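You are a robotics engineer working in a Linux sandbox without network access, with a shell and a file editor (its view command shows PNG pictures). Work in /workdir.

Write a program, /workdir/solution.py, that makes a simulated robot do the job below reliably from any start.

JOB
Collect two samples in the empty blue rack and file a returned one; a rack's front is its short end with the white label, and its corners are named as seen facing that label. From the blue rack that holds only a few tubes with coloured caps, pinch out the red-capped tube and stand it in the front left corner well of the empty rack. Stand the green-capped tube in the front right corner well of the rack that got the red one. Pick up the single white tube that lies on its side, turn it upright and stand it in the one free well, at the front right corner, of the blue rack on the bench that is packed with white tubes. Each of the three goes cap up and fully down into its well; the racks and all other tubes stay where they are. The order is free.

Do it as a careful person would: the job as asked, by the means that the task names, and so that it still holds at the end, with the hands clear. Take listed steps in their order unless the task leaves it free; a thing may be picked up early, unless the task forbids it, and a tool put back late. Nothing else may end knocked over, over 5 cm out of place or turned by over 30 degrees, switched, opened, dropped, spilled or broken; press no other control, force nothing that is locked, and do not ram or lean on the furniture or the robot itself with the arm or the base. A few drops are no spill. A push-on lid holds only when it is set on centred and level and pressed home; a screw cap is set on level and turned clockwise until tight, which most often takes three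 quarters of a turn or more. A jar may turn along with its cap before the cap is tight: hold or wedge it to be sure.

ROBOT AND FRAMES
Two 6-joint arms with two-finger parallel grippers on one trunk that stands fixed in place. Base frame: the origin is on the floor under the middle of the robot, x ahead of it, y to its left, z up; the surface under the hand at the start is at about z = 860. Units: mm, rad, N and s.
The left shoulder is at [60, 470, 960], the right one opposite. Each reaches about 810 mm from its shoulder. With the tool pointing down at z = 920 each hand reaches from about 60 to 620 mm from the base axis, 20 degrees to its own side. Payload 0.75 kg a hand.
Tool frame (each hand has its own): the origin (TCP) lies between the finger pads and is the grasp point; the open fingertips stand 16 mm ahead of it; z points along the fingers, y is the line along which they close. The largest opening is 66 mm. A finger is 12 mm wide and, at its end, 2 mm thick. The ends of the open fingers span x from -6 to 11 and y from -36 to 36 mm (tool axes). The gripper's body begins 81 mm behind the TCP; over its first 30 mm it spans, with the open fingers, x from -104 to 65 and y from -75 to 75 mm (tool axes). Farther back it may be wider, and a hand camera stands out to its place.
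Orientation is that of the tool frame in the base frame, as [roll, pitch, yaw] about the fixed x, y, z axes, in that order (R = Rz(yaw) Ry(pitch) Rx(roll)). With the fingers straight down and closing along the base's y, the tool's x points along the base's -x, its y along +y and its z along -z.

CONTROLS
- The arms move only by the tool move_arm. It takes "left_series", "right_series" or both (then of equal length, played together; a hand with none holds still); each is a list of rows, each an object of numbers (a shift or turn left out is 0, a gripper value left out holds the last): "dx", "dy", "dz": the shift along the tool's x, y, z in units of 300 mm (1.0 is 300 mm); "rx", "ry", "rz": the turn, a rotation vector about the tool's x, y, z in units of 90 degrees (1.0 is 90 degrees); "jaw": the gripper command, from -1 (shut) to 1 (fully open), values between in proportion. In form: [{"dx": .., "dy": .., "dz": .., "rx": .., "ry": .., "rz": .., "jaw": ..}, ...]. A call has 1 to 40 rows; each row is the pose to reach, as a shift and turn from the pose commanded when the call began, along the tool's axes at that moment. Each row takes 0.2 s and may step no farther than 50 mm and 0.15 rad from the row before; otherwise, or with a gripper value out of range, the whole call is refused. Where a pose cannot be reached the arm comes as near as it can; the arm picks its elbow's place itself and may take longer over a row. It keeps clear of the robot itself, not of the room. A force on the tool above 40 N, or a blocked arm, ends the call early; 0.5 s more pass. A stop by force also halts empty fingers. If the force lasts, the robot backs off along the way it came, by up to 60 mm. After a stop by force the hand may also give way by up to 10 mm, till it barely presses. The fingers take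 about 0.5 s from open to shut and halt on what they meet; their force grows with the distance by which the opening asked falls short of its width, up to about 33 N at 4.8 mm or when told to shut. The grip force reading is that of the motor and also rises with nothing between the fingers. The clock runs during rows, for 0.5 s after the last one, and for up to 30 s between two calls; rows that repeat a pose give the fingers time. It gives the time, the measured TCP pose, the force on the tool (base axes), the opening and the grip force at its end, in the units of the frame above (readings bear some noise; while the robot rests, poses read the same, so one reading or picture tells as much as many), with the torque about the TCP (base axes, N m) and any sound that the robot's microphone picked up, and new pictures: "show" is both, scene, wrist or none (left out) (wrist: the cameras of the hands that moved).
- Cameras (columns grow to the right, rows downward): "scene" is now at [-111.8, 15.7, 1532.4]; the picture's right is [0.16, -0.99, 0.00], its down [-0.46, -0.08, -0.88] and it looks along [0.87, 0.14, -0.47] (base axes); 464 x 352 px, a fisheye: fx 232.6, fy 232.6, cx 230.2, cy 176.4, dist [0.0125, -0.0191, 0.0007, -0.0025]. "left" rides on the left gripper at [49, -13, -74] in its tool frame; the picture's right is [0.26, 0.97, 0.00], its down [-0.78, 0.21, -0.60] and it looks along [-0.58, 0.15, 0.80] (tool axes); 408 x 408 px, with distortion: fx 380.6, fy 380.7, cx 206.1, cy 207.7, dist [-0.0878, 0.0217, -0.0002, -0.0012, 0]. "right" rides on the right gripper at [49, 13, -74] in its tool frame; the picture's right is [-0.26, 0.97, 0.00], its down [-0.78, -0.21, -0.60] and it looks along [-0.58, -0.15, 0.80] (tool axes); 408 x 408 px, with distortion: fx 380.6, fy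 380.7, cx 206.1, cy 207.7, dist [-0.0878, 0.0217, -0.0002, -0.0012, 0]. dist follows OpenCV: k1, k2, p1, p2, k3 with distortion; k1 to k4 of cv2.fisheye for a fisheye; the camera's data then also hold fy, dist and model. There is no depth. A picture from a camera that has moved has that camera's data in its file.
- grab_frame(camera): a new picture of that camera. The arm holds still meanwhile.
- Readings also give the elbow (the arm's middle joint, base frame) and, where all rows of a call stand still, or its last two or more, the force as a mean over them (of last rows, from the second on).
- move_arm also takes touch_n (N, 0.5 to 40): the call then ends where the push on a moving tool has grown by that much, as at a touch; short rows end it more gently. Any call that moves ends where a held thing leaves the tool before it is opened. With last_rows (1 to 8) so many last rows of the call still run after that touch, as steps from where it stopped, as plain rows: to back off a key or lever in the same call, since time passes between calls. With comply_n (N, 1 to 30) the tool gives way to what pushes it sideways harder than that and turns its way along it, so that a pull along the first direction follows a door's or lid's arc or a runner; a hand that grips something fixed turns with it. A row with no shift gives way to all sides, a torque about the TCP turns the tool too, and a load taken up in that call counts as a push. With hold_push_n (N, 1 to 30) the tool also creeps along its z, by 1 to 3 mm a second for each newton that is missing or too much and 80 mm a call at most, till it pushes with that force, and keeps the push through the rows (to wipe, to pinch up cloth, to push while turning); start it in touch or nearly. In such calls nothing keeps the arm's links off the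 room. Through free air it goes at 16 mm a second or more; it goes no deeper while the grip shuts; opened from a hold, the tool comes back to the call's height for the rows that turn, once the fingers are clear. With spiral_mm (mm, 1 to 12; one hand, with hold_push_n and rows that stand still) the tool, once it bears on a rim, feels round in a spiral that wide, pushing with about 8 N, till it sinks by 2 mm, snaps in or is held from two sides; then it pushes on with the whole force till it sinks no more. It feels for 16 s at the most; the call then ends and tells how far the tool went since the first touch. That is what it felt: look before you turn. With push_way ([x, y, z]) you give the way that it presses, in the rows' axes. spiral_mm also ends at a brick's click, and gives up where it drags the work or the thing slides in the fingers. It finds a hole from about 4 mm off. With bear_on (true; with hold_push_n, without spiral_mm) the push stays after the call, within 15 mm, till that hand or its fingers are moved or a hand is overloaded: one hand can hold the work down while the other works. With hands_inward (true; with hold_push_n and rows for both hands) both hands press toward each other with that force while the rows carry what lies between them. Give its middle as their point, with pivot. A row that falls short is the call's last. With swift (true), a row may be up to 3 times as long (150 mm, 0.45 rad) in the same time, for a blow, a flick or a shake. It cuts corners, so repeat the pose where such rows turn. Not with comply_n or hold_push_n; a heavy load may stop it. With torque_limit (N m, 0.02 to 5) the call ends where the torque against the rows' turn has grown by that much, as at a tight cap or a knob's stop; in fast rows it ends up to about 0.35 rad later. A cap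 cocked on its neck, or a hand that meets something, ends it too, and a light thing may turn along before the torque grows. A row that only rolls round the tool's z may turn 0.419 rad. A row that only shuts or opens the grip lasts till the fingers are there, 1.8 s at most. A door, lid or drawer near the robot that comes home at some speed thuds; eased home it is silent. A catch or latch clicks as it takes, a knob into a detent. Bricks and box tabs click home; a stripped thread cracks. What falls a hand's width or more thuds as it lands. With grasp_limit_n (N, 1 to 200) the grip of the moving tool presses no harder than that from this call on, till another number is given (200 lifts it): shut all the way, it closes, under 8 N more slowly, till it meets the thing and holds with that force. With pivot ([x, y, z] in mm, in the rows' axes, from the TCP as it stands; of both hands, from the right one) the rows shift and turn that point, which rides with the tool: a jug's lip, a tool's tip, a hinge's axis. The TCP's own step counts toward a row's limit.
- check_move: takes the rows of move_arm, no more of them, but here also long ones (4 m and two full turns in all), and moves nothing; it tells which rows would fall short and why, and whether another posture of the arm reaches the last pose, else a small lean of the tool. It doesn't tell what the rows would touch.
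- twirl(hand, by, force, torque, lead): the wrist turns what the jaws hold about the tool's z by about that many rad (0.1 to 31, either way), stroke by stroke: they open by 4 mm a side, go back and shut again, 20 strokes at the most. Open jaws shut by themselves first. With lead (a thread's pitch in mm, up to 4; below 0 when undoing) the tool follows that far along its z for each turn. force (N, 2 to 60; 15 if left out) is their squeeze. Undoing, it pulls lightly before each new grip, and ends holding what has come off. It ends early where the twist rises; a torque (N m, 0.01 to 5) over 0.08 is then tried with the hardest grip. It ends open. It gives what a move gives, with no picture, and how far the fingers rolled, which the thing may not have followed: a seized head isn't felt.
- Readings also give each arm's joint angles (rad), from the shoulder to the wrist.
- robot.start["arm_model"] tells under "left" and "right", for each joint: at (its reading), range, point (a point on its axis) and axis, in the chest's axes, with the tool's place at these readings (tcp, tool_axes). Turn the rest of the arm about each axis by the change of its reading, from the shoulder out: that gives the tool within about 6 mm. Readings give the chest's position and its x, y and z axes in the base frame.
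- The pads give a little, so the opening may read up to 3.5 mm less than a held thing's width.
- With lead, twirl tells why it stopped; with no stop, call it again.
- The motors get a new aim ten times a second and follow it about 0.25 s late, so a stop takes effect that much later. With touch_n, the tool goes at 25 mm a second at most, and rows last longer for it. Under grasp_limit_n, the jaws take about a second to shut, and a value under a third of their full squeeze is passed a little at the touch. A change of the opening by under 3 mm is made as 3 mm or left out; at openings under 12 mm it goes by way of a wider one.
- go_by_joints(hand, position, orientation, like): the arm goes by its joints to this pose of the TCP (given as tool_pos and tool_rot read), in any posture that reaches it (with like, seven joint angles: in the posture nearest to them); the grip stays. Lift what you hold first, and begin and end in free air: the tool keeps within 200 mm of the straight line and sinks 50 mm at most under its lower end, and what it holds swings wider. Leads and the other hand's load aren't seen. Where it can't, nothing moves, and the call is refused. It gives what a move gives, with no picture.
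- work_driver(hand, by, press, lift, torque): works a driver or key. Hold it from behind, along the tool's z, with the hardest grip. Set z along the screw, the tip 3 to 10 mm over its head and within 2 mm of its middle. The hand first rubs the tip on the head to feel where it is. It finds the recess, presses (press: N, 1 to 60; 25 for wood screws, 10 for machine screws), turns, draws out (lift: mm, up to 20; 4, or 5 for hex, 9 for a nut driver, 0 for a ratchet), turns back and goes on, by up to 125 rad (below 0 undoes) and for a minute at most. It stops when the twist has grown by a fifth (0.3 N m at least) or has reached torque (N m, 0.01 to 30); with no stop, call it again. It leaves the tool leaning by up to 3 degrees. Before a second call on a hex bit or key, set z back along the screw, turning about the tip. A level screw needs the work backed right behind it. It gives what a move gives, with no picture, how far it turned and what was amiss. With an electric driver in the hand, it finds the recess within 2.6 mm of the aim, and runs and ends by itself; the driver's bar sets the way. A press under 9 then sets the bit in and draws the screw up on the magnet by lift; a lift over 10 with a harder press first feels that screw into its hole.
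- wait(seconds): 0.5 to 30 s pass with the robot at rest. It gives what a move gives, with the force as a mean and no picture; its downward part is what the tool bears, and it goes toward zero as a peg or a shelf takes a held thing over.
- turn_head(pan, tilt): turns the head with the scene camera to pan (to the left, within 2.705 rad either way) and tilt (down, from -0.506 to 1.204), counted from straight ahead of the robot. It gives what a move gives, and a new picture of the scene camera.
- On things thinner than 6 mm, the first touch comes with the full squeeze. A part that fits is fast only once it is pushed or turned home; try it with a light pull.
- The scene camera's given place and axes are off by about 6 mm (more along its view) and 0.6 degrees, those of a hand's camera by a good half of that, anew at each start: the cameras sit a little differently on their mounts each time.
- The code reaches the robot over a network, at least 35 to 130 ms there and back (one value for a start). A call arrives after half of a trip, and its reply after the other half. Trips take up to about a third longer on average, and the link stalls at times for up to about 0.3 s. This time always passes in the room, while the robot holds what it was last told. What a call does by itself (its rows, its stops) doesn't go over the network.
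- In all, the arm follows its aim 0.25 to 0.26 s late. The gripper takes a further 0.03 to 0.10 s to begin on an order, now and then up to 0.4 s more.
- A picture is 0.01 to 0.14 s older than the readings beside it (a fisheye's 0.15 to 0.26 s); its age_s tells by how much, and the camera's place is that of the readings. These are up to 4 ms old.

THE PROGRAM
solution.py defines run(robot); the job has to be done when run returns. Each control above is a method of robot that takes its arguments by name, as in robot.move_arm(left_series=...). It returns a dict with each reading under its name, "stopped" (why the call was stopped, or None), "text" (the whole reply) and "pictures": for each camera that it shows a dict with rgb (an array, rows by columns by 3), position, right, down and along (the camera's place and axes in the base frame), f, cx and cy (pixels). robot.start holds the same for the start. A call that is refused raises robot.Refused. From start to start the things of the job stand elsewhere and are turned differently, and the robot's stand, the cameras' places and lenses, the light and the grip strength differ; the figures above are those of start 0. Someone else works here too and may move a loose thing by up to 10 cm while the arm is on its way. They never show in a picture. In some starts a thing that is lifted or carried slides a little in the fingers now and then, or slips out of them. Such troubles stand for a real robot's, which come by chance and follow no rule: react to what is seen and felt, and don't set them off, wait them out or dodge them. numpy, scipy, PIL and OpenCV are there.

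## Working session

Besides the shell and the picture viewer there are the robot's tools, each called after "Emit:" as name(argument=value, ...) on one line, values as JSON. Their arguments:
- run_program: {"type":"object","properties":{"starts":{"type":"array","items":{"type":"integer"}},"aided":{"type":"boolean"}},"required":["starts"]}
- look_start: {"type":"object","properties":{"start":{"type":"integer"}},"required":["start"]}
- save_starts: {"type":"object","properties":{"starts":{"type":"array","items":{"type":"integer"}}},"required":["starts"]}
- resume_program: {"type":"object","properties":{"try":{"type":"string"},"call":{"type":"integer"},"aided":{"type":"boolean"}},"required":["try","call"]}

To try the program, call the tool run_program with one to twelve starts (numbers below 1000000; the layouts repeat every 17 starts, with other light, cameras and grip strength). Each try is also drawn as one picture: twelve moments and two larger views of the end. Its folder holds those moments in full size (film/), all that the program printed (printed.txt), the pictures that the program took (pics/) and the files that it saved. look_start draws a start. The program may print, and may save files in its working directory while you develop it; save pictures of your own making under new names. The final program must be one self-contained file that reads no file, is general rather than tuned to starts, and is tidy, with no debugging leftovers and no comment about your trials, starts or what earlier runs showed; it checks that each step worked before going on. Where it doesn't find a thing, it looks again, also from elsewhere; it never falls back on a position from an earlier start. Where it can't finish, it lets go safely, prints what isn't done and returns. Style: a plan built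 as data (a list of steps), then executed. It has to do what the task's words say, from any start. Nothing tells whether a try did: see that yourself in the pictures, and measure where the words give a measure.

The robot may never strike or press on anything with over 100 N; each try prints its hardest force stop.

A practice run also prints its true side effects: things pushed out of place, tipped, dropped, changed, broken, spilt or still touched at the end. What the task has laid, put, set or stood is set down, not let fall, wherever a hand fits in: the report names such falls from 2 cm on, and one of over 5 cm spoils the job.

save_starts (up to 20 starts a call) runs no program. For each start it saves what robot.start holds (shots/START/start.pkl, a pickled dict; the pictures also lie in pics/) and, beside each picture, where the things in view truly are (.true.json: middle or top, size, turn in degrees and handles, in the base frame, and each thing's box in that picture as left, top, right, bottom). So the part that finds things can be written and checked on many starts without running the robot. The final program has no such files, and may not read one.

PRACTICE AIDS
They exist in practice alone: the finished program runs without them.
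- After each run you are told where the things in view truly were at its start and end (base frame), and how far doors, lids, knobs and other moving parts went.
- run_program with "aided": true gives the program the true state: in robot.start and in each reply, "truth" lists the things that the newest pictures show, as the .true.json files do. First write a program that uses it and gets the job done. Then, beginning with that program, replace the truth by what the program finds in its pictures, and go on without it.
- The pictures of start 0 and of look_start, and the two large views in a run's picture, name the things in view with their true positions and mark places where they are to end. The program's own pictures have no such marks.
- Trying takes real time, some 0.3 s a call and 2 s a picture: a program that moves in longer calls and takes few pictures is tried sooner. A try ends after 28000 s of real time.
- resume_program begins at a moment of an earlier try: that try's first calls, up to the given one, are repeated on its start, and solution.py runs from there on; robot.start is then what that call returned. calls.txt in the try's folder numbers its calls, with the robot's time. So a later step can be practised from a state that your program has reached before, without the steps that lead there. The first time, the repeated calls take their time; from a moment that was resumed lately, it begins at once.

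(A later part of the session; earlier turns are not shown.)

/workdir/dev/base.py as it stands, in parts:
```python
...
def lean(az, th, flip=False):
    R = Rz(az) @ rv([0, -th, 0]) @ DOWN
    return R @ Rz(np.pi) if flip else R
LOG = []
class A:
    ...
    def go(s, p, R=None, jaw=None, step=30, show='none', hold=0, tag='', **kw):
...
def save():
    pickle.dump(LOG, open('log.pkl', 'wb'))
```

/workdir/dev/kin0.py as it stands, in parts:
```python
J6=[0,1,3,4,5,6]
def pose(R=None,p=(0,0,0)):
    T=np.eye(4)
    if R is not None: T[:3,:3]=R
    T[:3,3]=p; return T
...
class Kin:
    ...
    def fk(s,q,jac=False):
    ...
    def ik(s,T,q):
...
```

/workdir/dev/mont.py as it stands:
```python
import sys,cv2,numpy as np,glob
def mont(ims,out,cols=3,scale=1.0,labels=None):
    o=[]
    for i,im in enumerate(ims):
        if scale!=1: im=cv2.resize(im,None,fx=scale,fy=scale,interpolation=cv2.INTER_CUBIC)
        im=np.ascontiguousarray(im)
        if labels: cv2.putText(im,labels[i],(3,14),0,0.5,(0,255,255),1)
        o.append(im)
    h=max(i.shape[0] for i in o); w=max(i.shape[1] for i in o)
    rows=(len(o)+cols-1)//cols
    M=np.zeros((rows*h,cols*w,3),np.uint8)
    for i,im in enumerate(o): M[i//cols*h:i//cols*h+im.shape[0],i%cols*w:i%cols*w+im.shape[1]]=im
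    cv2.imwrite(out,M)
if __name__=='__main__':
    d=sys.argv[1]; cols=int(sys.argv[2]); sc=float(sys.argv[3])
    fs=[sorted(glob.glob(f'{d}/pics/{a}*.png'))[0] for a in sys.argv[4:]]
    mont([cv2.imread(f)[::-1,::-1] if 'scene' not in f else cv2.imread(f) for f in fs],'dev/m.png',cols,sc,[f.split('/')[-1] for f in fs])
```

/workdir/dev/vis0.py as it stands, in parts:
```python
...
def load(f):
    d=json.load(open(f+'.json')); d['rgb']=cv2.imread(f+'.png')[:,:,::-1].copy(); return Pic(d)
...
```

```bash
cd /workdir; cat > dev/t6.py <<'E'
exec(open('dev/base.py').read()); exec(open('dev/kin0.py').read())
np.set_printoptions(suppress=True,linewidth=200,precision=2)
st=pickle.load(open('shots/0/start.pkl','rb')); K=Kin(st,'left')
log=pickle.load(open('runs/004_start0/log.pkl','rb'))[1:]
D=[];Tq=[];Q=[];QC=[]
for e in log:
    s='left';r=e['reply'];q=np.array(r[s+'_joint angles'])[J6]
    qc=K.ik(pose(e['cmd'][1],e['cmd'][0]),q); _,J=K.fk(q,True); J[:3]/=1000
    tau=J.T@np.r_[r['left_wrist_force'],r['left_wrist_torque']]
    D.append(qc-q);Tq.append(tau);Q.append(q);QC.append(qc)
D=np.array(D);Tq=np.array(Tq);Q=np.array(Q);QC=np.array(QC)
for j in range(6):
    a=np.polyfit(D[:,j],Tq[:,j],1); print(j,a,np.std(Tq[:,j]-np.polyval(a,D[:,j])),Tq[:,j].min(),Tq[:,j].max())
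g=lambda a:' '.join('%4.0f'%x for x in a)
f=lambda a:' '.join('%5.2f'%x for x in a)
for i in list(range(22,64))+list(range(85,127)): print((i-1)//21,g(1000*(QC[i]-QC[0])),'|',g(1000*(Q[i]-QC[0])),'|',f(Tq[i]))
E
python3 dev/t6.py
```

```text
0 [-93.57   0.1 ] 0.3228827698749877 -1.2682690509799524 0.8939635782232367
1 [-65.69  -0.38] 1.8186617801163574 -3.422465796469447 4.812455805048481
2 [-110.11    1.57] 3.191123775155839 -6.077824245104746 7.189456680883905
3 [-8.83  0.01] 0.12330075009862673 -0.40378131802405387 0.31904202233286605
4 [-274.25   -1.05] 1.7987833520056833 -4.874027904107439 5.070996505648135
5 [-3.9  0. ] 0.02583006164344334 -0.0594593741155548 0.08166115210326033
1   -0   16    0    0   -0    0 |   -2    3   -3    2    2    2 | -0.12 -2.75 -2.06 -0.14 -0.36 -0.03
1    0   32    0   -0   -0    0 |   -1   21   -3   -2    2    4 | -0.08 -1.05  0.39  0.06  0.80  0.01
1    0   48    0   -0   -0    0 |   -1   36    2   -2   -3    4 | -0.31 -0.80  1.56 -0.07  1.59 -0.01
1    0   40    0   -0   -0    0 |   -1   38    2   -2    2    4 | -0.56 -0.44  0.26 -0.20  0.55 -0.03
1    0   32    0   -0   -0    0 |   -1   38    2    0    4    4 |  0.25  2.29  3.95 -0.03  2.28 -0.04
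1   -0   24    0    0   -0   -0 |   -1   38    1    0    4    4 | -0.19  1.47  1.79 -0.04  0.97  0.03
1   -0   16    0    0   -0   -0 |   -1   38    1    2    4    2 |  0.29  2.28  1.35  0.05  0.13 -0.02
1   -0    8    0    0   -0   -0 |   -1   38   -3    0    7    2 | -0.10  4.42  4.33  0.03  1.64  0.05
1   -0   -0    0    0   -0   -0 |   -1   38   -5    0    7    2 |  0.15  4.81  3.75  0.07  0.95 -0.01
1   -0   -8    0    0   -0   -0 |   -1   33   -6    2    7    2 | -0.20  3.24  0.43 -0.14 -1.15  0.00
1   -0  -16    0    0   -0   -0 |   -1   24   -6    0    7    2 | -0.07  1.63 -1.61  0.05 -2.05  0.02
1   -0  -24    0    0   -0   -0 |   -1   15   -6    2    7    2 |  0.31  0.77 -3.06  0.06 -3.04  0.02
1    0  -32    0    0   -0    0 |   -1    3   -6   -2    2    2 | -0.37 -0.85 -6.08 -0.02 -4.87  0.03
1    0  -40    0    0   -0    0 |   -1   -2   -6   -2    2    2 | -0.35  1.33 -2.84 -0.09 -3.30  0.01
1   -0  -48    0    0   -0   -0 |   -1   -7   -6   -2    9    2 |  0.10  3.95  1.82  0.08 -0.42  0.00
1    0  -40    0    0   -0    0 |   -1   -7   -6   -2    4    2 |  0.00 -0.66 -5.41 -0.04 -4.36  0.01
1   -0  -32    0    0   -0   -0 |   -1   -7   -6    0    5    2 |  0.06  2.95  2.41  0.14  0.61  0.06
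1   -0  -24    0   -0   -0   -0 |   -1   -7   -6    0    7    2 | -0.45  0.57 -0.28 -0.16 -0.40 -0.01
1    0  -16    0   -0   -0    0 |   -1   -7   -6   -4    5    2 | -0.10 -0.41 -1.38 -0.09 -0.96 -0.04
1   -0   -8    0    0   -0   -0 |   -1   -7   -6    0    4    2 |  0.22 -1.27 -0.50  0.08  0.19  0.01
1    0   -0    0   -0   -0    0 |   -1   -6   -6   -4    4    2 | -0.47  1.32  4.56 -0.06  3.38  0.00
2    0   -0   16   -0   -0    0 |   -1   -6    6   -4    4    2 |  0.31 -2.57 -3.07  0.12 -1.45  0.03
2    0   -0   32    0   -0    0 |   -1   -6   22    0    2    2 |  0.26 -3.42 -3.40  0.09 -1.29  0.02
2    0   -0   48   -0   -0    0 |   -1   -4   32   -2    4    2 |  0.40 -3.18 -2.87  0.14 -1.27 -0.02
2    0   -0   40   -0   -0    0 |   -1   -4   34   -2    9    2 | -0.25  0.23  2.80 -0.03  2.44  0.02
2    0   -0   32   -0   -0    0 |   -1   -2   32    0    9    2 |  0.38  1.41  4.94  0.06  3.92 -0.02
2    0   -0   24   -0   -0    0 |   -1   -2   23   -2    9    2 | -0.32  2.46  6.56  0.01  4.66  0.01
2   -0   -0   16   -0   -0    0 |   -1    0    8    0   12    2 |  0.45  3.10  7.19  0.11  4.80 -0.01
2    0   -0    8   -0   -0    0 |   -1    1    2   -2   11   -0 | -0.42  2.52  6.62 -0.02  4.91  0.01
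2   -0   -0    0    0   -0   -0 |   -1    3  -13    0   14   -0 |  0.02  1.60  4.80 -0.07  3.69  0.01
2    0   -0   -8   -0   -0    0 |   -1    3  -15   -2   11   -0 |  0.01  2.34  6.08  0.09  4.66  0.04
2    0   -0  -16   -0   -0    0 |   -1    5  -22   -2    7   -0 |  0.02  1.08  3.39  0.03  2.80 -0.00
2    0   -0  -24   -0   -0    0 |   -1    5  -34   -2   11   -0 |  0.15  2.96  6.60  0.04  4.47  0.00
2   -0   -0  -32    0   -0   -0 |   -1    5  -39    0   12   -0 |  0.18  2.76  5.53  0.10  3.92  0.02
2   -0   -0  -40    0   -0   -0 |   -1    5  -39   -2    5   -0 | -0.04  1.71  3.57  0.03  2.60  0.02
2   -0   -0  -48    0   -0   -0 |   -1    5  -50   -2    9   -0 |  0.19  1.33  2.89  0.10  2.28  0.01
2   -0   -0  -40    0   -0   -0 |   -1    5  -50    0    5   -0 |  0.42 -1.36 -1.27  0.04 -0.32 -0.00
2    0   -0  -32   -0   -0    0 |   -1    5  -39   -2    4   -0 | -0.01 -1.20 -1.74 -0.05 -1.12 -0.03
2   -0   -0  -24    0   -0   -0 |   -1    5  -38    0    9   -0 |  0.39 -0.19  0.99  0.11  0.99  0.00
2    0   -0  -16   -0   -0    0 |   -1    5  -31   -4    5   -0 | -0.21  0.02  0.94 -0.01  0.67  0.02
2    0   -0   -8   -0   -0    0 |   -1    5  -27   -2    7   -0 | -0.09 -3.10 -3.69 -0.11 -1.91 -0.02
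2   -0   -0    0    0   -0   -0 |   -1    5  -17    2    5   -0 |  0.12 -2.08 -2.59 -0.04 -1.47 -0.01
4    0   -0    0   -0   12    0 |   -1    7   -6    2    9    2 | -0.08  0.16  0.07 -0.10 -0.21 -0.02
4   -0   -0    0    0   24   -0 |   -1    7   -6   -2   18    2 | -0.22 -2.18 -3.18 -0.01 -1.85  0.01
4    0   -0    0   -0   36    0 |   -1    7   -6    0   39    2 | -0.13  2.95  5.70  0.05  3.56  0.03
4    0   -0    0   -0   30    0 |   -1    7   -8    0   44    2 |  0.67  1.64  3.88  0.15  2.83 -0.01
4    0   -0    0   -0   24    0 |   -1    7  -10   -2   33    2 | -0.05 -1.19 -1.28 -0.08 -0.38 -0.05
4    0   -0    0   -0   18    0 |   -1    7  -10   -2   33    2 | -0.25  2.89  5.99 -0.16  3.96  0.01
4    0   -0    0   -0   12    0 |   -1    8  -10   -2   21    2 | -0.06 -1.06 -1.05 -0.02 -0.25 -0.00
4    0   -0    0   -0    6    0 |   -1    8  -10   -2   21    2 |  0.89  0.11  1.42  0.32  1.42  0.02
4    0   -0    0   -0   -0    0 |   -1    8  -10   -2    9    2 |  0.56 -1.91 -2.90  0.15 -1.52 -0.01
4    0   -0    0   -0   -6    0 |   -1    8  -10   -2    9    2 |  0.23  1.67  3.59  0.08  2.41  0.03
4    0   -0    0   -0  -12    0 |   -1    8  -10   -2   -5    2 |  0.33 -2.27 -3.35  0.10 -1.77  0.02
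4    0   -0    0   -0  -18    0 |   -1    8  -12   -2   -5    2 |  0.48  1.89  4.02  0.14  2.73  0.02
4    0   -0    0   -0  -24    0 |   -1    8  -10   -2  -19    2 |  0.12 -2.76 -4.47  0.03 -2.57 -0.02
4    0   -0    0   -0  -30    0 |   -1    8  -10    0  -17    2 |  0.00  0.53  1.10 -0.09  0.95 -0.01
4   -0   -0    0    0  -36   -0 |   -1    8   -8    2  -31   -0 | -0.04 -2.81 -4.24 -0.02 -2.33 -0.01
4   -0   -0    0    0  -30   -0 |   -1    8   -8    2  -26   -0 | -0.09  0.41  1.72 -0.03  1.24  0.01
4   -0   -0    0    0  -24   -0 |   -1    8   -8    2  -23   -0 |  0.40  0.82  1.91  0.15  1.16  0.01
4   -0   -0    0    0  -18   -0 |   -1    8  -10    2  -16   -0 |  0.39  1.75  3.70  0.16  2.32  0.01
4    0   -0    0   -0  -12   -0 |   -1    8  -10    2  -16   -0 |  0.21 -0.46 -0.39  0.09 -0.26  0.03
4    0   -0    0    0   -6    0 |   -1    8  -10   -2   -5   -0 |  0.27 -1.75 -2.51  0.09 -1.53  0.02
4   -0   -0    0    0   -0   -0 |   -1    8   -8   -2   -5   -0 |  0.21 -2.59 -4.25  0.02 -2.64 -0.02
5   -0   -0    0    0   -0    8 |   -1    8   -8    2    2    4 |  0.01  0.22  1.51 -0.13  1.09 -0.06
5   -0   -0    0    0   -0   16 |   -1    8  -10    2    9    9 | -0.28  1.50  3.46 -0.01  2.41  0.03
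5   -0   -0    0    0   -0   24 |   -1    8  -10    2    9   23 | -0.25  0.53  1.42 -0.05  1.18 -0.01
5   -0   -0    0    0   -0   20 |   -1    8  -12    2    9   23 | -0.06  1.04  1.95 -0.02  1.42 -0.00
5   -0   -0    0    0   -0   16 |   -1    8  -10    2    2   18 | -0.13 -1.03 -1.90  0.00 -1.21  0.05
5   -0   -0    0    0   -0   12 |   -1    8  -10    2    4   18 | -0.31  0.24  1.17 -0.07  0.76  0.03
5    0   -0    0   -0   -0    8 |   -1    8  -10    2    9   12 | -0.45  1.58  3.17 -0.21  1.92  0.03
5    0   -0    0   -0   -0    4 |   -1    8  -12    2   11   11 | -0.14  2.51  4.04 -0.08  2.26  0.02
5   -0   -0    0    0   -0   -0 |   -1    8  -10    2    4    5 | -0.18 -3.06 -4.69  0.05 -2.61  0.07
5   -0   -0    0    0   -0   -4 |   -1    8  -10    2    5   -3 |  0.24  1.81  3.62 -0.01  2.23 -0.01
5    0   -0    0   -0   -0   -8 |   -1    8  -10    2    7   -3 |  0.13  1.06  1.79  0.01  0.92  0.03
5    0   -0    0   -0   -0  -12 |   -1   10  -10   -4    9   -7 | -0.34  2.95  5.45  0.04  3.36  0.06
5    0   -0    0   -0   -0  -16 |   -1   10  -12   -4    9   -7 | -1.25  3.03  5.12 -0.32  3.02  0.03
5    0   -0    0   -0   -0  -20 |   -1   10  -12    0    9  -14 |  0.33  0.53  1.59  0.03  1.20  0.01
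5   -0   -0    0    0   -0  -24 |   -1   10  -12    2    5  -22 |  0.03 -2.04 -3.33  0.16 -1.82  0.08
5   -0   -0    0    0   -0  -20 |   -1   10  -12    2   12  -22 |  0.68  2.26  4.92  0.27  3.18  0.02
5   -0   -0    0    0   -0  -16 |   -1   10  -12    2   12  -17 | -0.08  0.02  1.02 -0.09  0.95 -0.02
5   -0   -0    0    0   -0  -12 |   -1   10  -12    2   12  -16 | -0.10  0.04  0.78 -0.10  0.74 -0.05
5   -0   -0    0    0   -0   -8 |   -1   10  -13    2   12  -10 |  0.03  0.55  1.13 -0.07  0.82 -0.06
5   -0   -0    0    0   -0   -4 |   -1   10  -13    2   12  -10 | -0.34  0.12  1.14 -0.18  1.04 -0.05
5   -0   -0    0    0   -0   -0 |   -1   10  -13    2   12   -3 |  0.19  0.09  0.90 -0.01  0.82 -0.03
```

```bash
cd /workdir; cat > dev/e3.py <<'E'
import io,contextlib
def goq(a,K,q,**kw):
    T=K.fk(q); return a.go(T[:3,3],T[:3,:3],**kw)
def run(robot):
  with contextlib.redirect_stdout(io.StringIO()):
    L = A(robot, 'left'); Rr = A(robot, 'right'); K=Kin(robot.start,'left')
    az = np.arctan2(20 - 470, 400 - 60)
    L.go([395, 10, 960], lean(az,np.radians(15)), tag='first')
    q0=K.ik(pose(L.R,L.p),np.array(L.last['left_joint angles'])[J6])
    for k in range(6): goq(L,K,q0,tag='still')
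    for k in list(range(0,30))+list(range(30,-1,-1)):
        q=q0.copy(); q[4]+=k*1.0/1000
        goq(L,K,q,tag=f'j4 {k}')
    p=L.p.copy()
    for k in range(0,30):
        L.go(p+np.array([np.cos(az),np.sin(az),0])*0.3*k,tag=f'rad {k}')
    save()
E
cat dev/base.py dev/kin0.py dev/e3.py > solution.py
cat > dev/t7.py <<'E'
import sys
exec(open('dev/base.py').read()); exec(open('dev/kin0.py').read())
st=pickle.load(open('shots/0/start.pkl','rb')); K=Kin(st,'left')
log=pickle.load(open(sys.argv[1]+'/log.pkl','rb'))
g=lambda a:' '.join('%3.0f'%x for x in a)
f=lambda a:' '.join('%5.1f'%x for x in a)
q0=None
for e in log:
    s='left';r=e['reply'];q=np.array(r[s+'_joint angles'])[J6]
    qc=K.ik(pose(e['cmd'][1],e['cmd'][0]),q)
    if q0 is None: q0=qc;p0=e['cmd'][0]
    print(e['tag'].ljust(7),g(1000*(q-q0)),'|',f(np.array(r['left_tool_pos'])-p0),'|',f(r['left_wrist_force']),r['left_wrist_torque'])
E
```

```text
(no output)
```

Emit:
run_program(starts=[0], aided=true)

```text
start 0: the program ran to its end; ended at 77 s after 98 calls; force stops 0; side effects: none; picture: runs/005_start0/film.png
truly, at the start (base frame, mm): empty rack well a1 top [410.0, 57.0, 862.0], turned 170.0 degrees; green capped tube middle [520.0, -31.0, 881.0], turned -90.0 degrees; empty rack well h1 top [348.0, 68.0, 862.0], turned 170.0 degrees; stray tube middle [410.0, 179.0, 864.0], turned -90.0 degrees; full rack well h1 top [370.0, -201.0, 862.0], turned -90.0 degrees; sample tube middle [371.0, -139.0, 883.0], turned 135.0 degrees; sample tube middle [371.0, -148.0, 883.0], turned 90.0 degrees; sample tube middle [380.0, -138.0, 883.0], turned 180.0 degrees; sample tube middle [370.0, -157.0, 883.0], turned 0.0 degrees; sample tube middle [379.0, -148.0, 883.0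], turned 45.0 degrees; sample tube middle [371.0, -166.0, 883.0], turned 135.0 degrees; sample tube middle [388.0, -138.0, 883.0], turned -90.0 degrees; sample tube middle [379.0, -157.0, 883.0], turned 45.0 degrees; sample tube middle [388.0, -147.0, 883.0], turned -45.0 degrees; sample tube middle [380.0, -166.0, 883.0], turned 135.0 degrees; sample tube middle [370.0, -175.0, 883.0], turned 0.0 degrees
truly, at the end (base frame, mm): empty rack well a1 top [410.0, 57.0, 862.0], turned 170.0 degrees; green capped tube middle [520.0, -31.0, 881.0], turned -90.0 degrees; empty rack well h1 top [348.0, 68.0, 862.0], turned 170.0 degrees; stray tube middle [410.0, 179.0, 864.0], turned -90.0 degrees; full rack well h1 top [370.0, -201.0, 862.0], turned -90.0 degrees; empty tube rack middle [370.0, 14.0, 872.0], turned 170.0 degrees; tube cap middle [520.0, -4.0, 902.0], turned -90.0 degrees; tube cap middle [520.0, -31.0, 902.0], turned -90.0 degrees; yellow capped tube middle [520.0, -4.0, 881.0], turned -90.0 degrees; sample tube middle [398.0, -138.0, 883.0], turned 180.0 degrees; sample tube middle [406.0, -139.0, 883.0], turned 45.0 degrees; sample tube middle [388.0, -138.0, 883.0], turned -90.0 degrees; sample tube middle [416.0, -139.0, 883.0], turned 90.0 degrees; sample tube middle [380.0, -138.0, 883.0], turned 180.0 degrees; sample tube middle [425.0, -139.0, 883.0], turned 135.0 degrees; sample tube middle [371.0, -139.0, 883.0], turned 135.0 degrees
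```

```bash
cd /workdir; python3 dev/t7.py runs/005_start0
```

```text
first    -4  -9   9  -4   9   4 |   0.3   4.6   1.4 | -14.1  18.5  -4.2 [0.42, 0.16, 0.01]
still    -4  -6   4  -4   9  -0 |   0.9   3.5   1.1 | -13.2  18.5  -3.3 [0.37, 0.15, 0.02]
still    -4  -6   4  -4   5  -0 |   1.1   3.1   1.5 |  -7.8   9.4  -0.5 [0.38, 0.18, 0.02]
still    -4  -6   2  -4   5  -0 |   1.1   3.0   1.5 |  -7.1   9.5   0.6 [0.33, 0.16, 0.01]
still    -4  -6   2  -4   5  -0 |   1.1   2.9   1.5 |  -6.0   8.8   0.1 [0.33, 0.12, 0.0]
still    -4  -6   2  -4   5  -0 |   1.2   2.8   1.4 |  -7.0   8.8   0.8 [0.31, 0.14, 0.0]
still    -4  -4   2  -4   5  -0 |   1.2   2.7   1.4 |  -6.1   8.1   0.6 [0.33, 0.08, 0.04]
j4 0     -4  -4   2  -4   5  -0 |   1.2   2.7   1.4 |  -6.1   7.3  -0.3 [0.31, 0.13, 0.02]
j4 1     -4  -4   2  -4   5  -0 |   1.2   2.6   1.3 |  -3.8   5.2   1.3 [0.34, 0.15, -0.01]
j4 2     -2  -4   1  -4   5  -0 |   1.1   2.4   1.6 | -14.5  20.0  -5.4 [-0.16, -0.12, 0.01]
j4 3     -2  -4   1  -4   5  -0 |   1.1   2.2   1.7 |  -8.9  13.3  -2.1 [-0.08, -0.07, 0.01]
j4 4     -1  -4   1  -4   5  -0 |   0.7   1.6   1.5 |  -4.1   8.1  -1.0 [-0.02, -0.01, -0.04]
j4 5     -1  -4  -1  -4   5  -0 |   0.7   1.5   1.5 |  -5.5   7.3  -1.5 [-0.01, 0.0, -0.05]
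j4 6     -1  -4  -1  -4   5  -0 |   0.6   1.5   1.4 |  -1.2   2.1   1.6 [0.08, 0.05, 0.0]
j4 7     -1  -4   1  -4   5  -0 |   0.6   1.5   1.3 |  -1.6   2.6   0.8 [0.08, 0.0, 0.01]
j4 8     -1  -4   1  -4   5  -0 |   0.5   1.5   1.0 |   6.3  -8.3   6.4 [0.32, 0.18, 0.02]
j4 9     -1  -2   1  -4   5  -0 |   0.2   1.6   0.6 |   6.1  -8.7   5.8 [0.34, 0.17, -0.01]
j4 10    -1  -2   1   0  12  -2 |  -1.2   2.4   0.4 | -12.0  16.8  -5.8 [-0.3, -0.17, 0.01]
j4 11    -1  -2  -1  -2  16  -2 |  -1.0   2.7   0.9 |  -3.8   6.1  -0.2 [0.04, 0.12, 0.03]
j4 12    -1  -2  -1  -2  16  -2 |  -1.0   2.7   0.9 |  -3.7   6.4  -0.1 [0.03, 0.12, 0.03]
j4 13    -1  -2  -1  -2  16  -2 |  -1.0   2.6   0.8 |  -4.0   4.7   0.0 [0.05, 0.14, -0.02]
j4 14    -1  -2  -1  -2  16  -0 |  -1.0   2.6   0.7 |  -0.4   0.8   2.9 [0.14, 0.22, -0.02]
j4 15    -1  -2  -1  -2  16  -0 |  -1.1   2.6   0.6 |  -0.5   1.8   1.9 [0.13, 0.17, -0.01]
j4 16    -1  -2  -1  -2  14  -0 |  -1.1   2.6   0.5 |  -0.2   1.7   1.9 [0.13, 0.19, -0.03]
j4 17    -1  -2  -1  -2  14  -0 |  -1.1   2.6   0.4 |   0.0   1.7   2.6 [0.15, 0.16, -0.03]
j4 18    -1  -2   1  -2  12  -0 |  -1.3   2.6  -0.4 |   6.0  -9.3   6.0 [0.29, 0.29, -0.02]
j4 19    -1  -2  -5   0  28  -0 |  -2.5   3.9   0.8 | -12.4  16.3  -3.9 [-0.18, -0.18, 0.0]
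j4 20    -1  -2  -5   0  28  -0 |  -2.5   3.8   0.8 |  -1.0   2.1   1.7 [0.23, 0.21, 0.0]
j4 21    -1   0  -5   0  28  -0 |  -2.5   3.8   0.7 |  -1.3   2.1   2.1 [0.26, 0.24, -0.02]
j4 22    -1   0  -5   0  28  -0 |  -2.5   3.8   0.6 |  -1.4   2.1   2.7 [0.21, 0.22, 0.0]
j4 23    -1   0  -5   0  28  -0 |  -2.5   3.7   0.5 |  -2.3   2.0   1.4 [0.22, 0.24, 0.0]
j4 24    -1   0  -5   0  28  -0 |  -2.5   3.7   0.5 |  -6.4  10.0  -1.8 [-0.05, -0.03, -0.02]
j4 25    -1   0  -5   0  28  -0 |  -2.4   3.7   0.4 |  -5.2   8.5  -1.3 [-0.08, -0.02, -0.01]
j4 26    -1   0  -5   0  28  -0 |  -2.4   3.6   0.4 |  -6.2   7.6  -1.9 [-0.07, -0.01, 0.0]
j4 27    -1   0  -5   0  28  -0 |  -2.4   3.6   0.3 |   5.5  -6.7   5.3 [0.26, 0.19, -0.02]
j4 28    -1   0  -5   0  28  -0 |  -2.5   3.8   0.0 |   5.2  -6.3   4.8 [0.23, 0.2, 0.02]
j4 29    -1   0   2   0  25  -0 |  -3.1   4.2  -2.4 |  -1.9   2.0   0.3 [-0.14, -0.09, 0.03]
j4 30    -1   0   2   0  25  -0 |  -3.1   4.2  -2.4 |  -2.3   3.5  -1.0 [-0.16, -0.12, 0.01]
j4 29    -1   0   2   0  25  -0 |  -3.1   4.2  -2.4 |  -3.1   2.2  -0.4 [-0.16, -0.14, -0.02]
j4 28    -1   0   2   0  28  -0 |  -3.3   4.8  -2.6 | -12.1  17.4  -5.8 [-0.31, -0.17, -0.03]
j4 27    -1   0   1   0  28  -0 |  -3.3   4.7  -2.5 | -11.1  15.9  -6.2 [-0.32, -0.18, -0.02]
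j4 26    -1   0   1   0  28  -0 |  -3.2   4.6  -2.3 |  -9.9  14.6  -5.5 [-0.29, -0.24, -0.02]
j4 25    -1   1   1   0  28  -0 |  -3.2   4.5  -2.2 |  -9.9  13.2  -4.9 [-0.28, -0.18, 0.03]
j4 24    -1   1  -1   0  28  -0 |  -3.1   4.5  -2.0 | -10.1  13.2  -4.0 [-0.3, -0.18, -0.02]
j4 23    -1   1  -1   0  30  -0 |  -3.1   4.4  -1.9 |  -8.2  12.1  -4.5 [-0.27, -0.16, 0.01]
j4 22    -1   1  -3   0  30  -0 |  -3.0   4.3  -1.6 | -13.5  18.0  -5.5 [-0.35, -0.2, -0.02]
j4 21    -1   1  -5   0  32  -0 |  -2.8   4.1  -0.7 | -12.8  19.5  -5.4 [-0.32, -0.2, 0.01]
j4 20    -1   1  -6   0  32  -0 |  -2.8   3.9  -0.5 | -12.8  18.7  -6.2 [-0.32, -0.18, 0.01]
j4 19    -1   1  -6   2  28  -0 |  -2.5   3.2  -0.3 |  -0.7   1.2   1.9 [0.42, 0.19, 0.0]
j4 18    -1   1  -6   2  28  -2 |  -2.6   3.1  -0.3 |  -5.7   6.8   0.4 [0.24, 0.07, 0.04]
j4 17    -1   1  -6   2  28  -2 |  -2.5   3.0  -0.2 | -13.3  18.0  -4.4 [0.01, -0.12, -0.01]
j4 16    -1   1  -8   2  28  -2 |  -2.3   2.9  -0.1 | -12.9  17.1  -3.4 [-0.01, -0.11, 0.03]
j4 15    -1   3  -8   2  28  -2 |  -2.2   2.8   0.1 | -12.7  15.6  -4.0 [0.02, -0.13, 0.0]
j4 14    -1   3  -8   0  19  -2 |  -0.9   1.6   0.6 |   0.0   0.2   2.5 [0.2, 0.19, 0.0]
j4 13    -1   3 -10   0  19  -2 |  -0.9   1.5   0.6 |  -6.1  10.2  -1.3 [-0.11, -0.03, -0.01]
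j4 12    -1   3 -10   0  19  -2 |  -0.9   1.5   0.6 |  -6.7   8.6  -1.5 [-0.02, -0.04, 0.02]
j4 11    -1   3 -10   0  19  -2 |  -0.8   1.4   0.6 |  -6.0   8.2  -1.2 [-0.08, -0.07, 0.0]
j4 10    -1   3 -10   0  19  -2 |  -0.8   1.4   0.6 |  -4.4   6.0  -0.5 [-0.13, -0.15, 0.01]
j4 9     -1   3 -10   0  19  -2 |  -0.9   1.5   0.5 | -12.1  16.9  -5.3 [-0.32, -0.21, -0.03]
j4 8     -1   3 -12   0  21  -2 |  -0.8   1.4   0.6 | -10.9  14.7  -4.5 [-0.3, -0.19, 0.0]
j4 7     -1   3 -10   2  14  -2 |  -0.3   0.4   0.8 |   5.5  -9.3   4.9 [0.39, 0.17, 0.01]
j4 6     -1   3 -10   2  14  -2 |  -0.3   0.5   0.6 |   4.4  -7.7   5.3 [0.4, 0.14, 0.02]
j4 5     -1   3 -10   2  14  -2 |  -0.3   0.5   0.4 |  -5.9   7.1  -0.4 [0.08, -0.03, 0.02]
j4 4     -1   5 -10   2  14  -2 |  -0.3   0.5   0.4 |  -4.2   6.2  -1.1 [0.08, -0.09, -0.01]
j4 3     -1   5 -10   2  14  -2 |  -0.3   0.5   0.4 |  -5.2   7.3  -0.4 [0.06, -0.04, 0.0]
j4 2     -1   5 -10   2  14  -2 |  -0.2   0.4   0.4 |  -4.9   6.3  -0.6 [0.08, -0.06, 0.03]
j4 1     -1   5 -12   2  14  -2 |  -0.2   0.4   0.4 |  -4.0   6.5  -1.3 [0.04, -0.04, 0.0]
j4 0     -1   5 -10  -2   4  -2 |   1.3  -1.0   0.6 |  -0.8   1.6   1.2 [-0.11, -0.08, -0.01]
rad 0    -1   5 -12  -2   5  -2 |   1.1  -0.8   0.5 |  -5.6   9.0  -2.7 [-0.31, -0.23, -0.03]
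rad 1    -1   5 -12  -2   7  -2 |   1.0  -0.7   0.5 |  -8.2  11.4  -2.9 [-0.28, -0.24, -0.02]
rad 2    -1   5 -12  -2   7  -2 |   1.0  -0.8   0.5 |  -7.8  10.6  -3.2 [-0.31, -0.27, -0.03]
rad 3    -1   5 -12  -2   7  -2 |   1.0  -0.9   0.5 |  -7.7  10.7  -3.0 [-0.28, -0.22, -0.01]
rad 4    -1   5 -13  -2   9  -2 |   0.9  -0.8   0.5 | -10.3  15.8  -4.7 [-0.3, -0.25, -0.01]
rad 5    -1   5 -17  -2  11  -2 |   0.9  -1.0   1.7 | -14.5  20.8  -6.1 [-0.27, -0.29, -0.01]
rad 6    -1   7 -17  -2  11  -2 |   1.0  -1.1   1.8 | -14.1  18.9  -5.6 [-0.29, -0.23, 0.01]
rad 7    -1   7 -17  -2  11  -2 |   1.0  -1.2   1.9 | -12.6  18.9  -4.1 [-0.27, -0.21, -0.01]
rad 8    -1   7 -18  -2  11  -2 |   1.1  -1.3   2.0 | -12.3  16.8  -4.7 [-0.26, -0.2, 0.01]
rad 9    -1   7 -18  -2  11  -2 |   1.1  -1.4   2.1 | -11.5  16.7  -4.4 [-0.23, -0.22, -0.01]
rad 10   -1   8 -20  -2  11  -2 |   1.2  -1.7   1.6 | -14.2  21.2  -5.6 [-0.24, -0.19, -0.02]
rad 11   -1   8 -20  -2  12  -2 |   1.3  -1.8   1.7 | -13.6  19.6  -5.1 [-0.25, -0.19, 0.01]
rad 12   -1  10 -22  -2  12  -2 |   1.4  -2.0   1.2 | -14.8  20.3  -6.0 [-0.26, -0.17, -0.03]
rad 13    1  10 -24  -2  14  -2 |   1.5  -2.2   1.6 | -14.6  21.3  -5.7 [-0.31, -0.22, -0.02]
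rad 14    1  12 -25  -2  14  -2 |   1.7  -2.5   1.3 | -14.8  21.1  -7.0 [-0.2, -0.16, 0.01]
rad 15    1  15 -34  -2  18  -2 |   2.3  -3.0   1.5 | -14.7  21.7  -6.0 [-0.29, -0.22, -0.03]
rad 16    1  17 -34  -2  18  -0 |   2.4  -3.1   1.6 |  -8.0   9.7  -1.0 [0.03, -0.02, 0.02]
rad 17    1  19 -39  -2  19  -2 |   2.6  -3.7   2.2 | -16.0  20.1  -6.8 [-0.31, -0.27, -0.04]
rad 18    1  21 -41  -2  19  -0 |   2.9  -4.1   2.0 | -15.2  21.3  -6.1 [-0.28, -0.23, -0.03]
rad 19    1  21 -43  -2  19  -0 |   2.9  -4.2   2.1 | -15.1  20.1  -6.0 [-0.3, -0.23, 0.0]
rad 20    1  22 -46  -2  21  -0 |   3.2  -4.8   2.0 | -14.0  21.1  -5.9 [-0.29, -0.23, -0.01]
rad 21    1  22 -46  -2  21  -0 |   3.3  -5.0   2.1 | -14.6  21.4  -6.1 [-0.28, -0.18, -0.02]
rad 22    1  26 -53  -2  26  -0 |   3.6  -5.1   2.9 | -15.3  22.0  -6.7 [-0.28, -0.22, -0.04]
rad 23    1  26 -55  -2  26  -0 |   3.7  -5.3   3.0 | -14.4  19.5  -5.4 [-0.28, -0.23, -0.03]
rad 24    1  26 -55  -2  26  -0 |   3.7  -5.4   3.1 | -14.1  19.0  -5.0 [-0.29, -0.19, -0.05]
rad 25    1  28 -55  -2  28  -0 |   3.8  -5.4   2.9 | -14.4  20.8  -5.8 [-0.3, -0.24, -0.02]
rad 26    1  28 -57  -2  28  -0 |   3.9  -5.5   3.0 | -14.8  19.9  -5.6 [-0.29, -0.25, 0.01]
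rad 27    1  31 -64  -2  32  -0 |   4.4  -6.1   2.4 | -15.8  21.1  -6.1 [-0.3, -0.23, 0.01]
rad 28    1  33 -64  -2  32  -0 |   4.4  -6.2   2.5 | -11.8  16.3  -3.9 [-0.12, -0.17, -0.01]
rad 29    1  36 -71  -2  33  -2 |   4.9  -6.8   2.1 | -16.3  21.7  -5.8 [-0.31, -0.27, 0.0]
```

```bash
cd /workdir; cat > dev/e4.py <<'E'
import io,contextlib
def goq(a,K,q,tag):
    T=K.fk(q); like=[float(x) for x in np.insert(q,2,0)]
    a.last=a.r.go_by_joints(hand=a.side,position=[float(x) for x in T[:3,3]],orientation=[float(x) for x in Rot.from_matrix(T[:3,:3]).as_euler('xyz')],like=like)
    a.p=T[:3,3];a.R=T[:3,:3]
    LOG.append(dict(tag=tag, side=a.side, cmd=(a.p.copy(), a.R.copy()), reply=a.last))
def run(robot):
    L = A(robot, 'left'); Rr = A(robot, 'right'); K=Kin(robot.start,'left')
    az = np.arctan2(20 - 470, 400 - 60)
    L.go([395, 10, 960], lean(az,np.radians(15)), tag='first')
    q0=K.ik(pose(L.R,L.p),np.array(L.last['left_joint angles'])[J6])
    for k in range(2): goq(L,K,q0,tag='still')
    print(L.last['text'][:100])
    for k in list(range(0,30,2))+list(range(30,-1,-2)):
        q=q0.copy(); q[4]+=k*1.0/1000
        goq(L,K,q,tag=f'j4 {k}')
    for k in range(0,32,4):
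        q=q0.copy(); q[5]+=k*1.0/1000
        goq(L,K,q,tag=f'j5 {k}')
    print(L.last['time_s'])
    save()
E
cat dev/base.py dev/kin0.py dev/e4.py > solution.py
```

```text
(no output)
```

Emit:
run_program(starts=[0], aided=true)

```text
start 0: the program ran to its end; ended at 34 s after 42 calls; force stops 0; side effects: none; picture: runs/006_start0/film.png
truly, at the start (base frame, mm): empty rack well a1 top [410.0, 57.0, 862.0], turned 170.0 degrees; green capped tube middle [520.0, -31.0, 881.0], turned -90.0 degrees; empty rack well h1 top [348.0, 68.0, 862.0], turned 170.0 degrees; stray tube middle [410.0, 179.0, 864.0], turned -90.0 degrees; full rack well h1 top [370.0, -201.0, 862.0], turned -90.0 degrees; sample tube middle [371.0, -139.0, 883.0], turned 135.0 degrees; sample tube middle [371.0, -148.0, 883.0], turned 90.0 degrees; sample tube middle [380.0, -138.0, 883.0], turned 180.0 degrees; sample tube middle [370.0, -157.0, 883.0], turned 0.0 degrees; sample tube middle [379.0, -148.0, 883.0], turned 45.0 degrees; sample tube middle [371.0, -166.0, 883.0], turned 135.0 degrees; sample tube middle [388.0, -138.0, 883.0], turned -90.0 degrees; sample tube middle [379.0, -157.0, 883.0], turned 45.0 degrees; sample tube middle [388.0, -147.0, 883.0], turned -45.0 degrees; sample tube middle [380.0, -166.0, 883.0], turned 135.0 degrees; sample tube middle [370.0, -175.0, 883.0], turned 0.0 degrees
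truly, at the end (base frame, mm): empty rack well a1 top [410.0, 57.0, 862.0], turned 170.0 degrees; green capped tube middle [520.0, -31.0, 881.0], turned -90.0 degrees; empty rack well h1 top [348.0, 68.0, 862.0], turned 170.0 degrees; stray tube middle [410.0, 179.0, 864.0], turned -90.0 degrees; full rack well h1 top [370.0, -201.0, 862.0], turned -90.0 degrees; empty tube rack middle [370.0, 14.0, 872.0], turned 170.0 degrees; tube cap middle [520.0, -4.0, 902.0], turned -90.0 degrees; tube cap middle [520.0, -31.0, 902.0], turned -90.0 degrees; yellow capped tube middle [520.0, -4.0, 881.0], turned -90.0 degrees; sample tube middle [398.0, -138.0, 883.0], turned 180.0 degrees; sample tube middle [388.0, -138.0, 883.0], turned -90.0 degrees; sample tube middle [406.0, -139.0, 883.0], turned 45.0 degrees; sample tube middle [380.0, -138.0, 883.0], turned 180.0 degrees; sample tube middle [416.0, -139.0, 883.0], turned 90.0 degrees; sample tube middle [371.0, -139.0, 883.0], turned 135.0 degrees; sample tube middle [425.0, -139.0, 883.0], turned 135.0 degrees
first left t 2.2 cmd [395.  10. 960.] err [0.8 4.9 1.5] [0.52 0.15 0.52] F [-14.2, 18.7, -4.4] w 66.1 0.1 q [0.939, 0.59, 0.0, 1.052, -0.01, 1.248, 0.024] None
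time_s: 3.7
left_tool_pos: [395.1, 12.0, 955.4]
left_tool_rot: [3.14, 0.249, 2.22]
left_wrist_force:
33.6
```

```bash
cd /workdir; python3 dev/t7.py runs/006_start0; tail -5 runs/006_start0/calls.txt | cut -c1-300
```

```text
first    -4  -9   9  -5   9   5 |   0.8   4.9   1.5 | -14.2  18.7  -4.4 [0.41, 0.15, 0.01]
still    -2   3   8   0   2  -0 |   0.1   2.1  -4.3 |  -2.0   3.5   3.8 [0.34, 0.22, -0.01]
still    -2   3   8   0   2  -0 |   0.1   2.0  -4.6 |  -2.3   3.0   2.4 [0.32, 0.18, 0.03]
j4 0     -2   3   8   0   2  -0 |   0.0   2.0  -4.8 |  -2.6   3.4   3.5 [0.3, 0.17, 0.04]
j4 2     -2   3   8   0   0  -0 |  -0.1   2.0  -4.8 |  -1.9   4.6   2.9 [0.31, 0.15, 0.02]
j4 4     -2   8   8   0   5  -0 |  -1.1   2.6  -7.5 | -10.5  14.8  -3.6 [-0.21, -0.25, 0.0]
j4 6     -2   8   8   0   5  -0 |  -1.1   2.6  -7.6 |  -2.4   3.8   2.0 [0.12, -0.05, -0.01]
j4 8     -2   8   8   0   5  -0 |  -1.1   2.6  -7.7 |  -3.2   3.5   1.3 [0.11, -0.04, -0.02]
j4 10    -1   8   8  -2   5  -0 |  -0.8   3.0  -7.9 |  -2.9   6.8  -0.5 [-0.35, -0.18, -0.01]
j4 12    -1   8   8  -2   5  -0 |  -0.9   3.0  -8.0 |  -3.8   6.1   0.4 [-0.32, -0.16, -0.02]
j4 14    -1   8   8   0  12  -0 |  -1.6   3.7  -8.5 |  -8.4  10.8  -2.2 [-0.23, -0.33, -0.02]
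j4 16    -1   8   8   0  12  -0 |  -1.7   3.7  -8.6 |  -2.7   3.0   0.2 [-0.21, -0.26, 0.0]
j4 18    -1  10   8   0  12  -0 |  -1.7   3.7  -8.7 |  -1.7   3.7   0.5 [-0.17, -0.23, -0.01]
j4 20    -1  10   8   0  12  -0 |  -1.8   3.8  -8.8 |  -1.8   1.7   2.7 [-0.12, -0.2, -0.03]
j4 22    -1  10   8   2  18  -0 |  -2.7   4.3  -9.0 |  -4.6   5.9  -1.0 [-0.23, -0.32, -0.01]
j4 24    -1  10   8   2  18  -0 |  -2.8   4.4  -9.1 |  -4.0   6.4   0.0 [-0.23, -0.27, -0.02]
j4 26    -1  10   8  -2  21  -0 |  -2.6   5.2  -9.4 |  -7.0  10.2  -1.4 [-0.34, -0.12, -0.06]
j4 28    -1  10   8  -2  21  -0 |  -2.7   5.2  -9.5 |  -3.4   4.2   0.4 [-0.19, -0.13, -0.05]
j4 30    -1  10   8   0  30  -0 |  -4.2   6.3  -9.9 | -10.6  14.4  -3.9 [-0.25, -0.31, -0.01]
j4 28    -1  10   8   0  30  -0 |  -4.2   6.3  -9.9 |  -5.6   7.9   0.0 [-0.04, -0.04, -0.03]
j4 26    -1  10   6   0  30  -0 |  -4.2   6.2  -9.9 | -13.2  18.3  -5.0 [-0.27, -0.14, 0.02]
j4 24    -1  12   6   0  30  -0 |  -4.1   6.1  -9.8 | -12.5  18.4  -4.8 [-0.31, -0.18, -0.02]
j4 22    -1  12   6   2  25  -0 |  -3.3   4.9  -9.5 |   2.1  -3.8   4.0 [0.39, 0.15, 0.03]
j4 20    -1  12   6   2  23  -0 |  -3.2   4.8  -9.5 |  -6.0   7.1   0.1 [-0.08, -0.02, -0.02]
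j4 18    -1  12   6   2  23  -0 |  -3.2   4.8  -9.6 |  -7.3   9.4  -0.9 [-0.1, -0.04, 0.01]
j4 16    -1  12   4   2  25  -0 |  -3.2   4.7  -9.5 | -13.7  21.1  -5.9 [-0.34, -0.18, -0.02]
j4 14    -1  12   8  -2  11  -0 |  -1.8   3.2 -10.1 |   6.6  -7.7   5.7 [0.26, 0.28, -0.02]
j4 12    -1  12   8  -2  11  -0 |  -1.8   3.2 -10.2 |  -3.0   4.7  -0.5 [-0.22, -0.19, 0.0]
j4 10    -1  12   8  -2  12  -0 |  -2.0   3.4 -10.3 |  -7.5  11.3  -3.3 [-0.31, -0.2, -0.03]
j4 8     -1  12   4  -2  16  -0 |  -2.0   3.3  -9.6 | -14.4  21.2  -5.6 [-0.27, -0.23, -0.03]
j4 6     -1  12   4   0   9   2 |  -1.7   2.3  -9.4 |   2.7  -4.1   3.9 [0.37, 0.17, 0.02]
j4 4     -1  14   4   0   9  -0 |  -1.7   2.3  -9.6 |  -2.3   2.3   1.7 [0.22, 0.05, 0.03]
j4 2     -1  14   4   0   9  -0 |  -1.7   2.3  -9.7 |  -2.7   3.0   1.2 [0.18, 0.05, 0.01]
j4 0     -1  14   4   0   9  -0 |  -1.6   2.2  -9.7 | -12.6  16.7  -4.8 [-0.24, -0.26, -0.02]
j5 0     -1  14   4   0   9  -0 |  -1.6   2.1  -9.5 | -12.6  15.8  -4.0 [-0.22, -0.25, 0.02]
j5 4     -1  14   2   0   9  -0 |  -1.5   2.0  -9.4 | -10.9  15.5  -4.5 [-0.21, -0.24, -0.03]
j5 8     -1  14   2   0   2   7 |  -0.7   1.1  -9.2 |   3.6  -4.7   4.7 [0.36, 0.15, -0.07]
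j5 12    -1  14   4   0   2   7 |  -0.7   1.1  -9.4 |   3.1  -4.3   4.3 [0.38, 0.17, -0.03]
j5 16    -1  14   4   0   2  14 |  -0.6   1.2  -9.6 |   2.4  -3.2   3.9 [0.14, 0.2, -0.05]
j5 20    -1  14   4   0   2  14 |  -0.6   1.3  -9.8 |   1.8  -2.7   3.4 [0.14, 0.17, -0.01]
j5 24    -1  14   4  -2   2  21 |  -0.5   1.4  -9.8 |  -7.6  11.6  -1.9 [-0.36, -0.14, -0.03]
j5 28    -1  14   4  -2   2  30 |  -0.4   1.4  -9.8 |  -4.3   5.8  -0.9 [-0.19, -0.07, 0.02]
38 30.6 s go_by_joints
39 31.3 s go_by_joints
40 32.1 s go_by_joints
41 32.9 s go_by_joints
42 33.6 s go_by_joints
```

```bash
cd /workdir
python3 - <<'E'
import pickle,cv2,numpy as np,sys
sys.path.insert(0,'dev')
from mont import mont
ims=[]
for s in (3,4,5,6):
    st=pickle.load(open(f'shots/{s}/start.pkl','rb'))
    for c in ('left','right'):
        a=st['pictures'][c]['rgb'][::-1,::-1,::-1]
        ims.append((255*(a/255.)**0.5).astype(np.uint8))
mont(ims,'dev/m.png',4)
E
```

```text
(no output)
```

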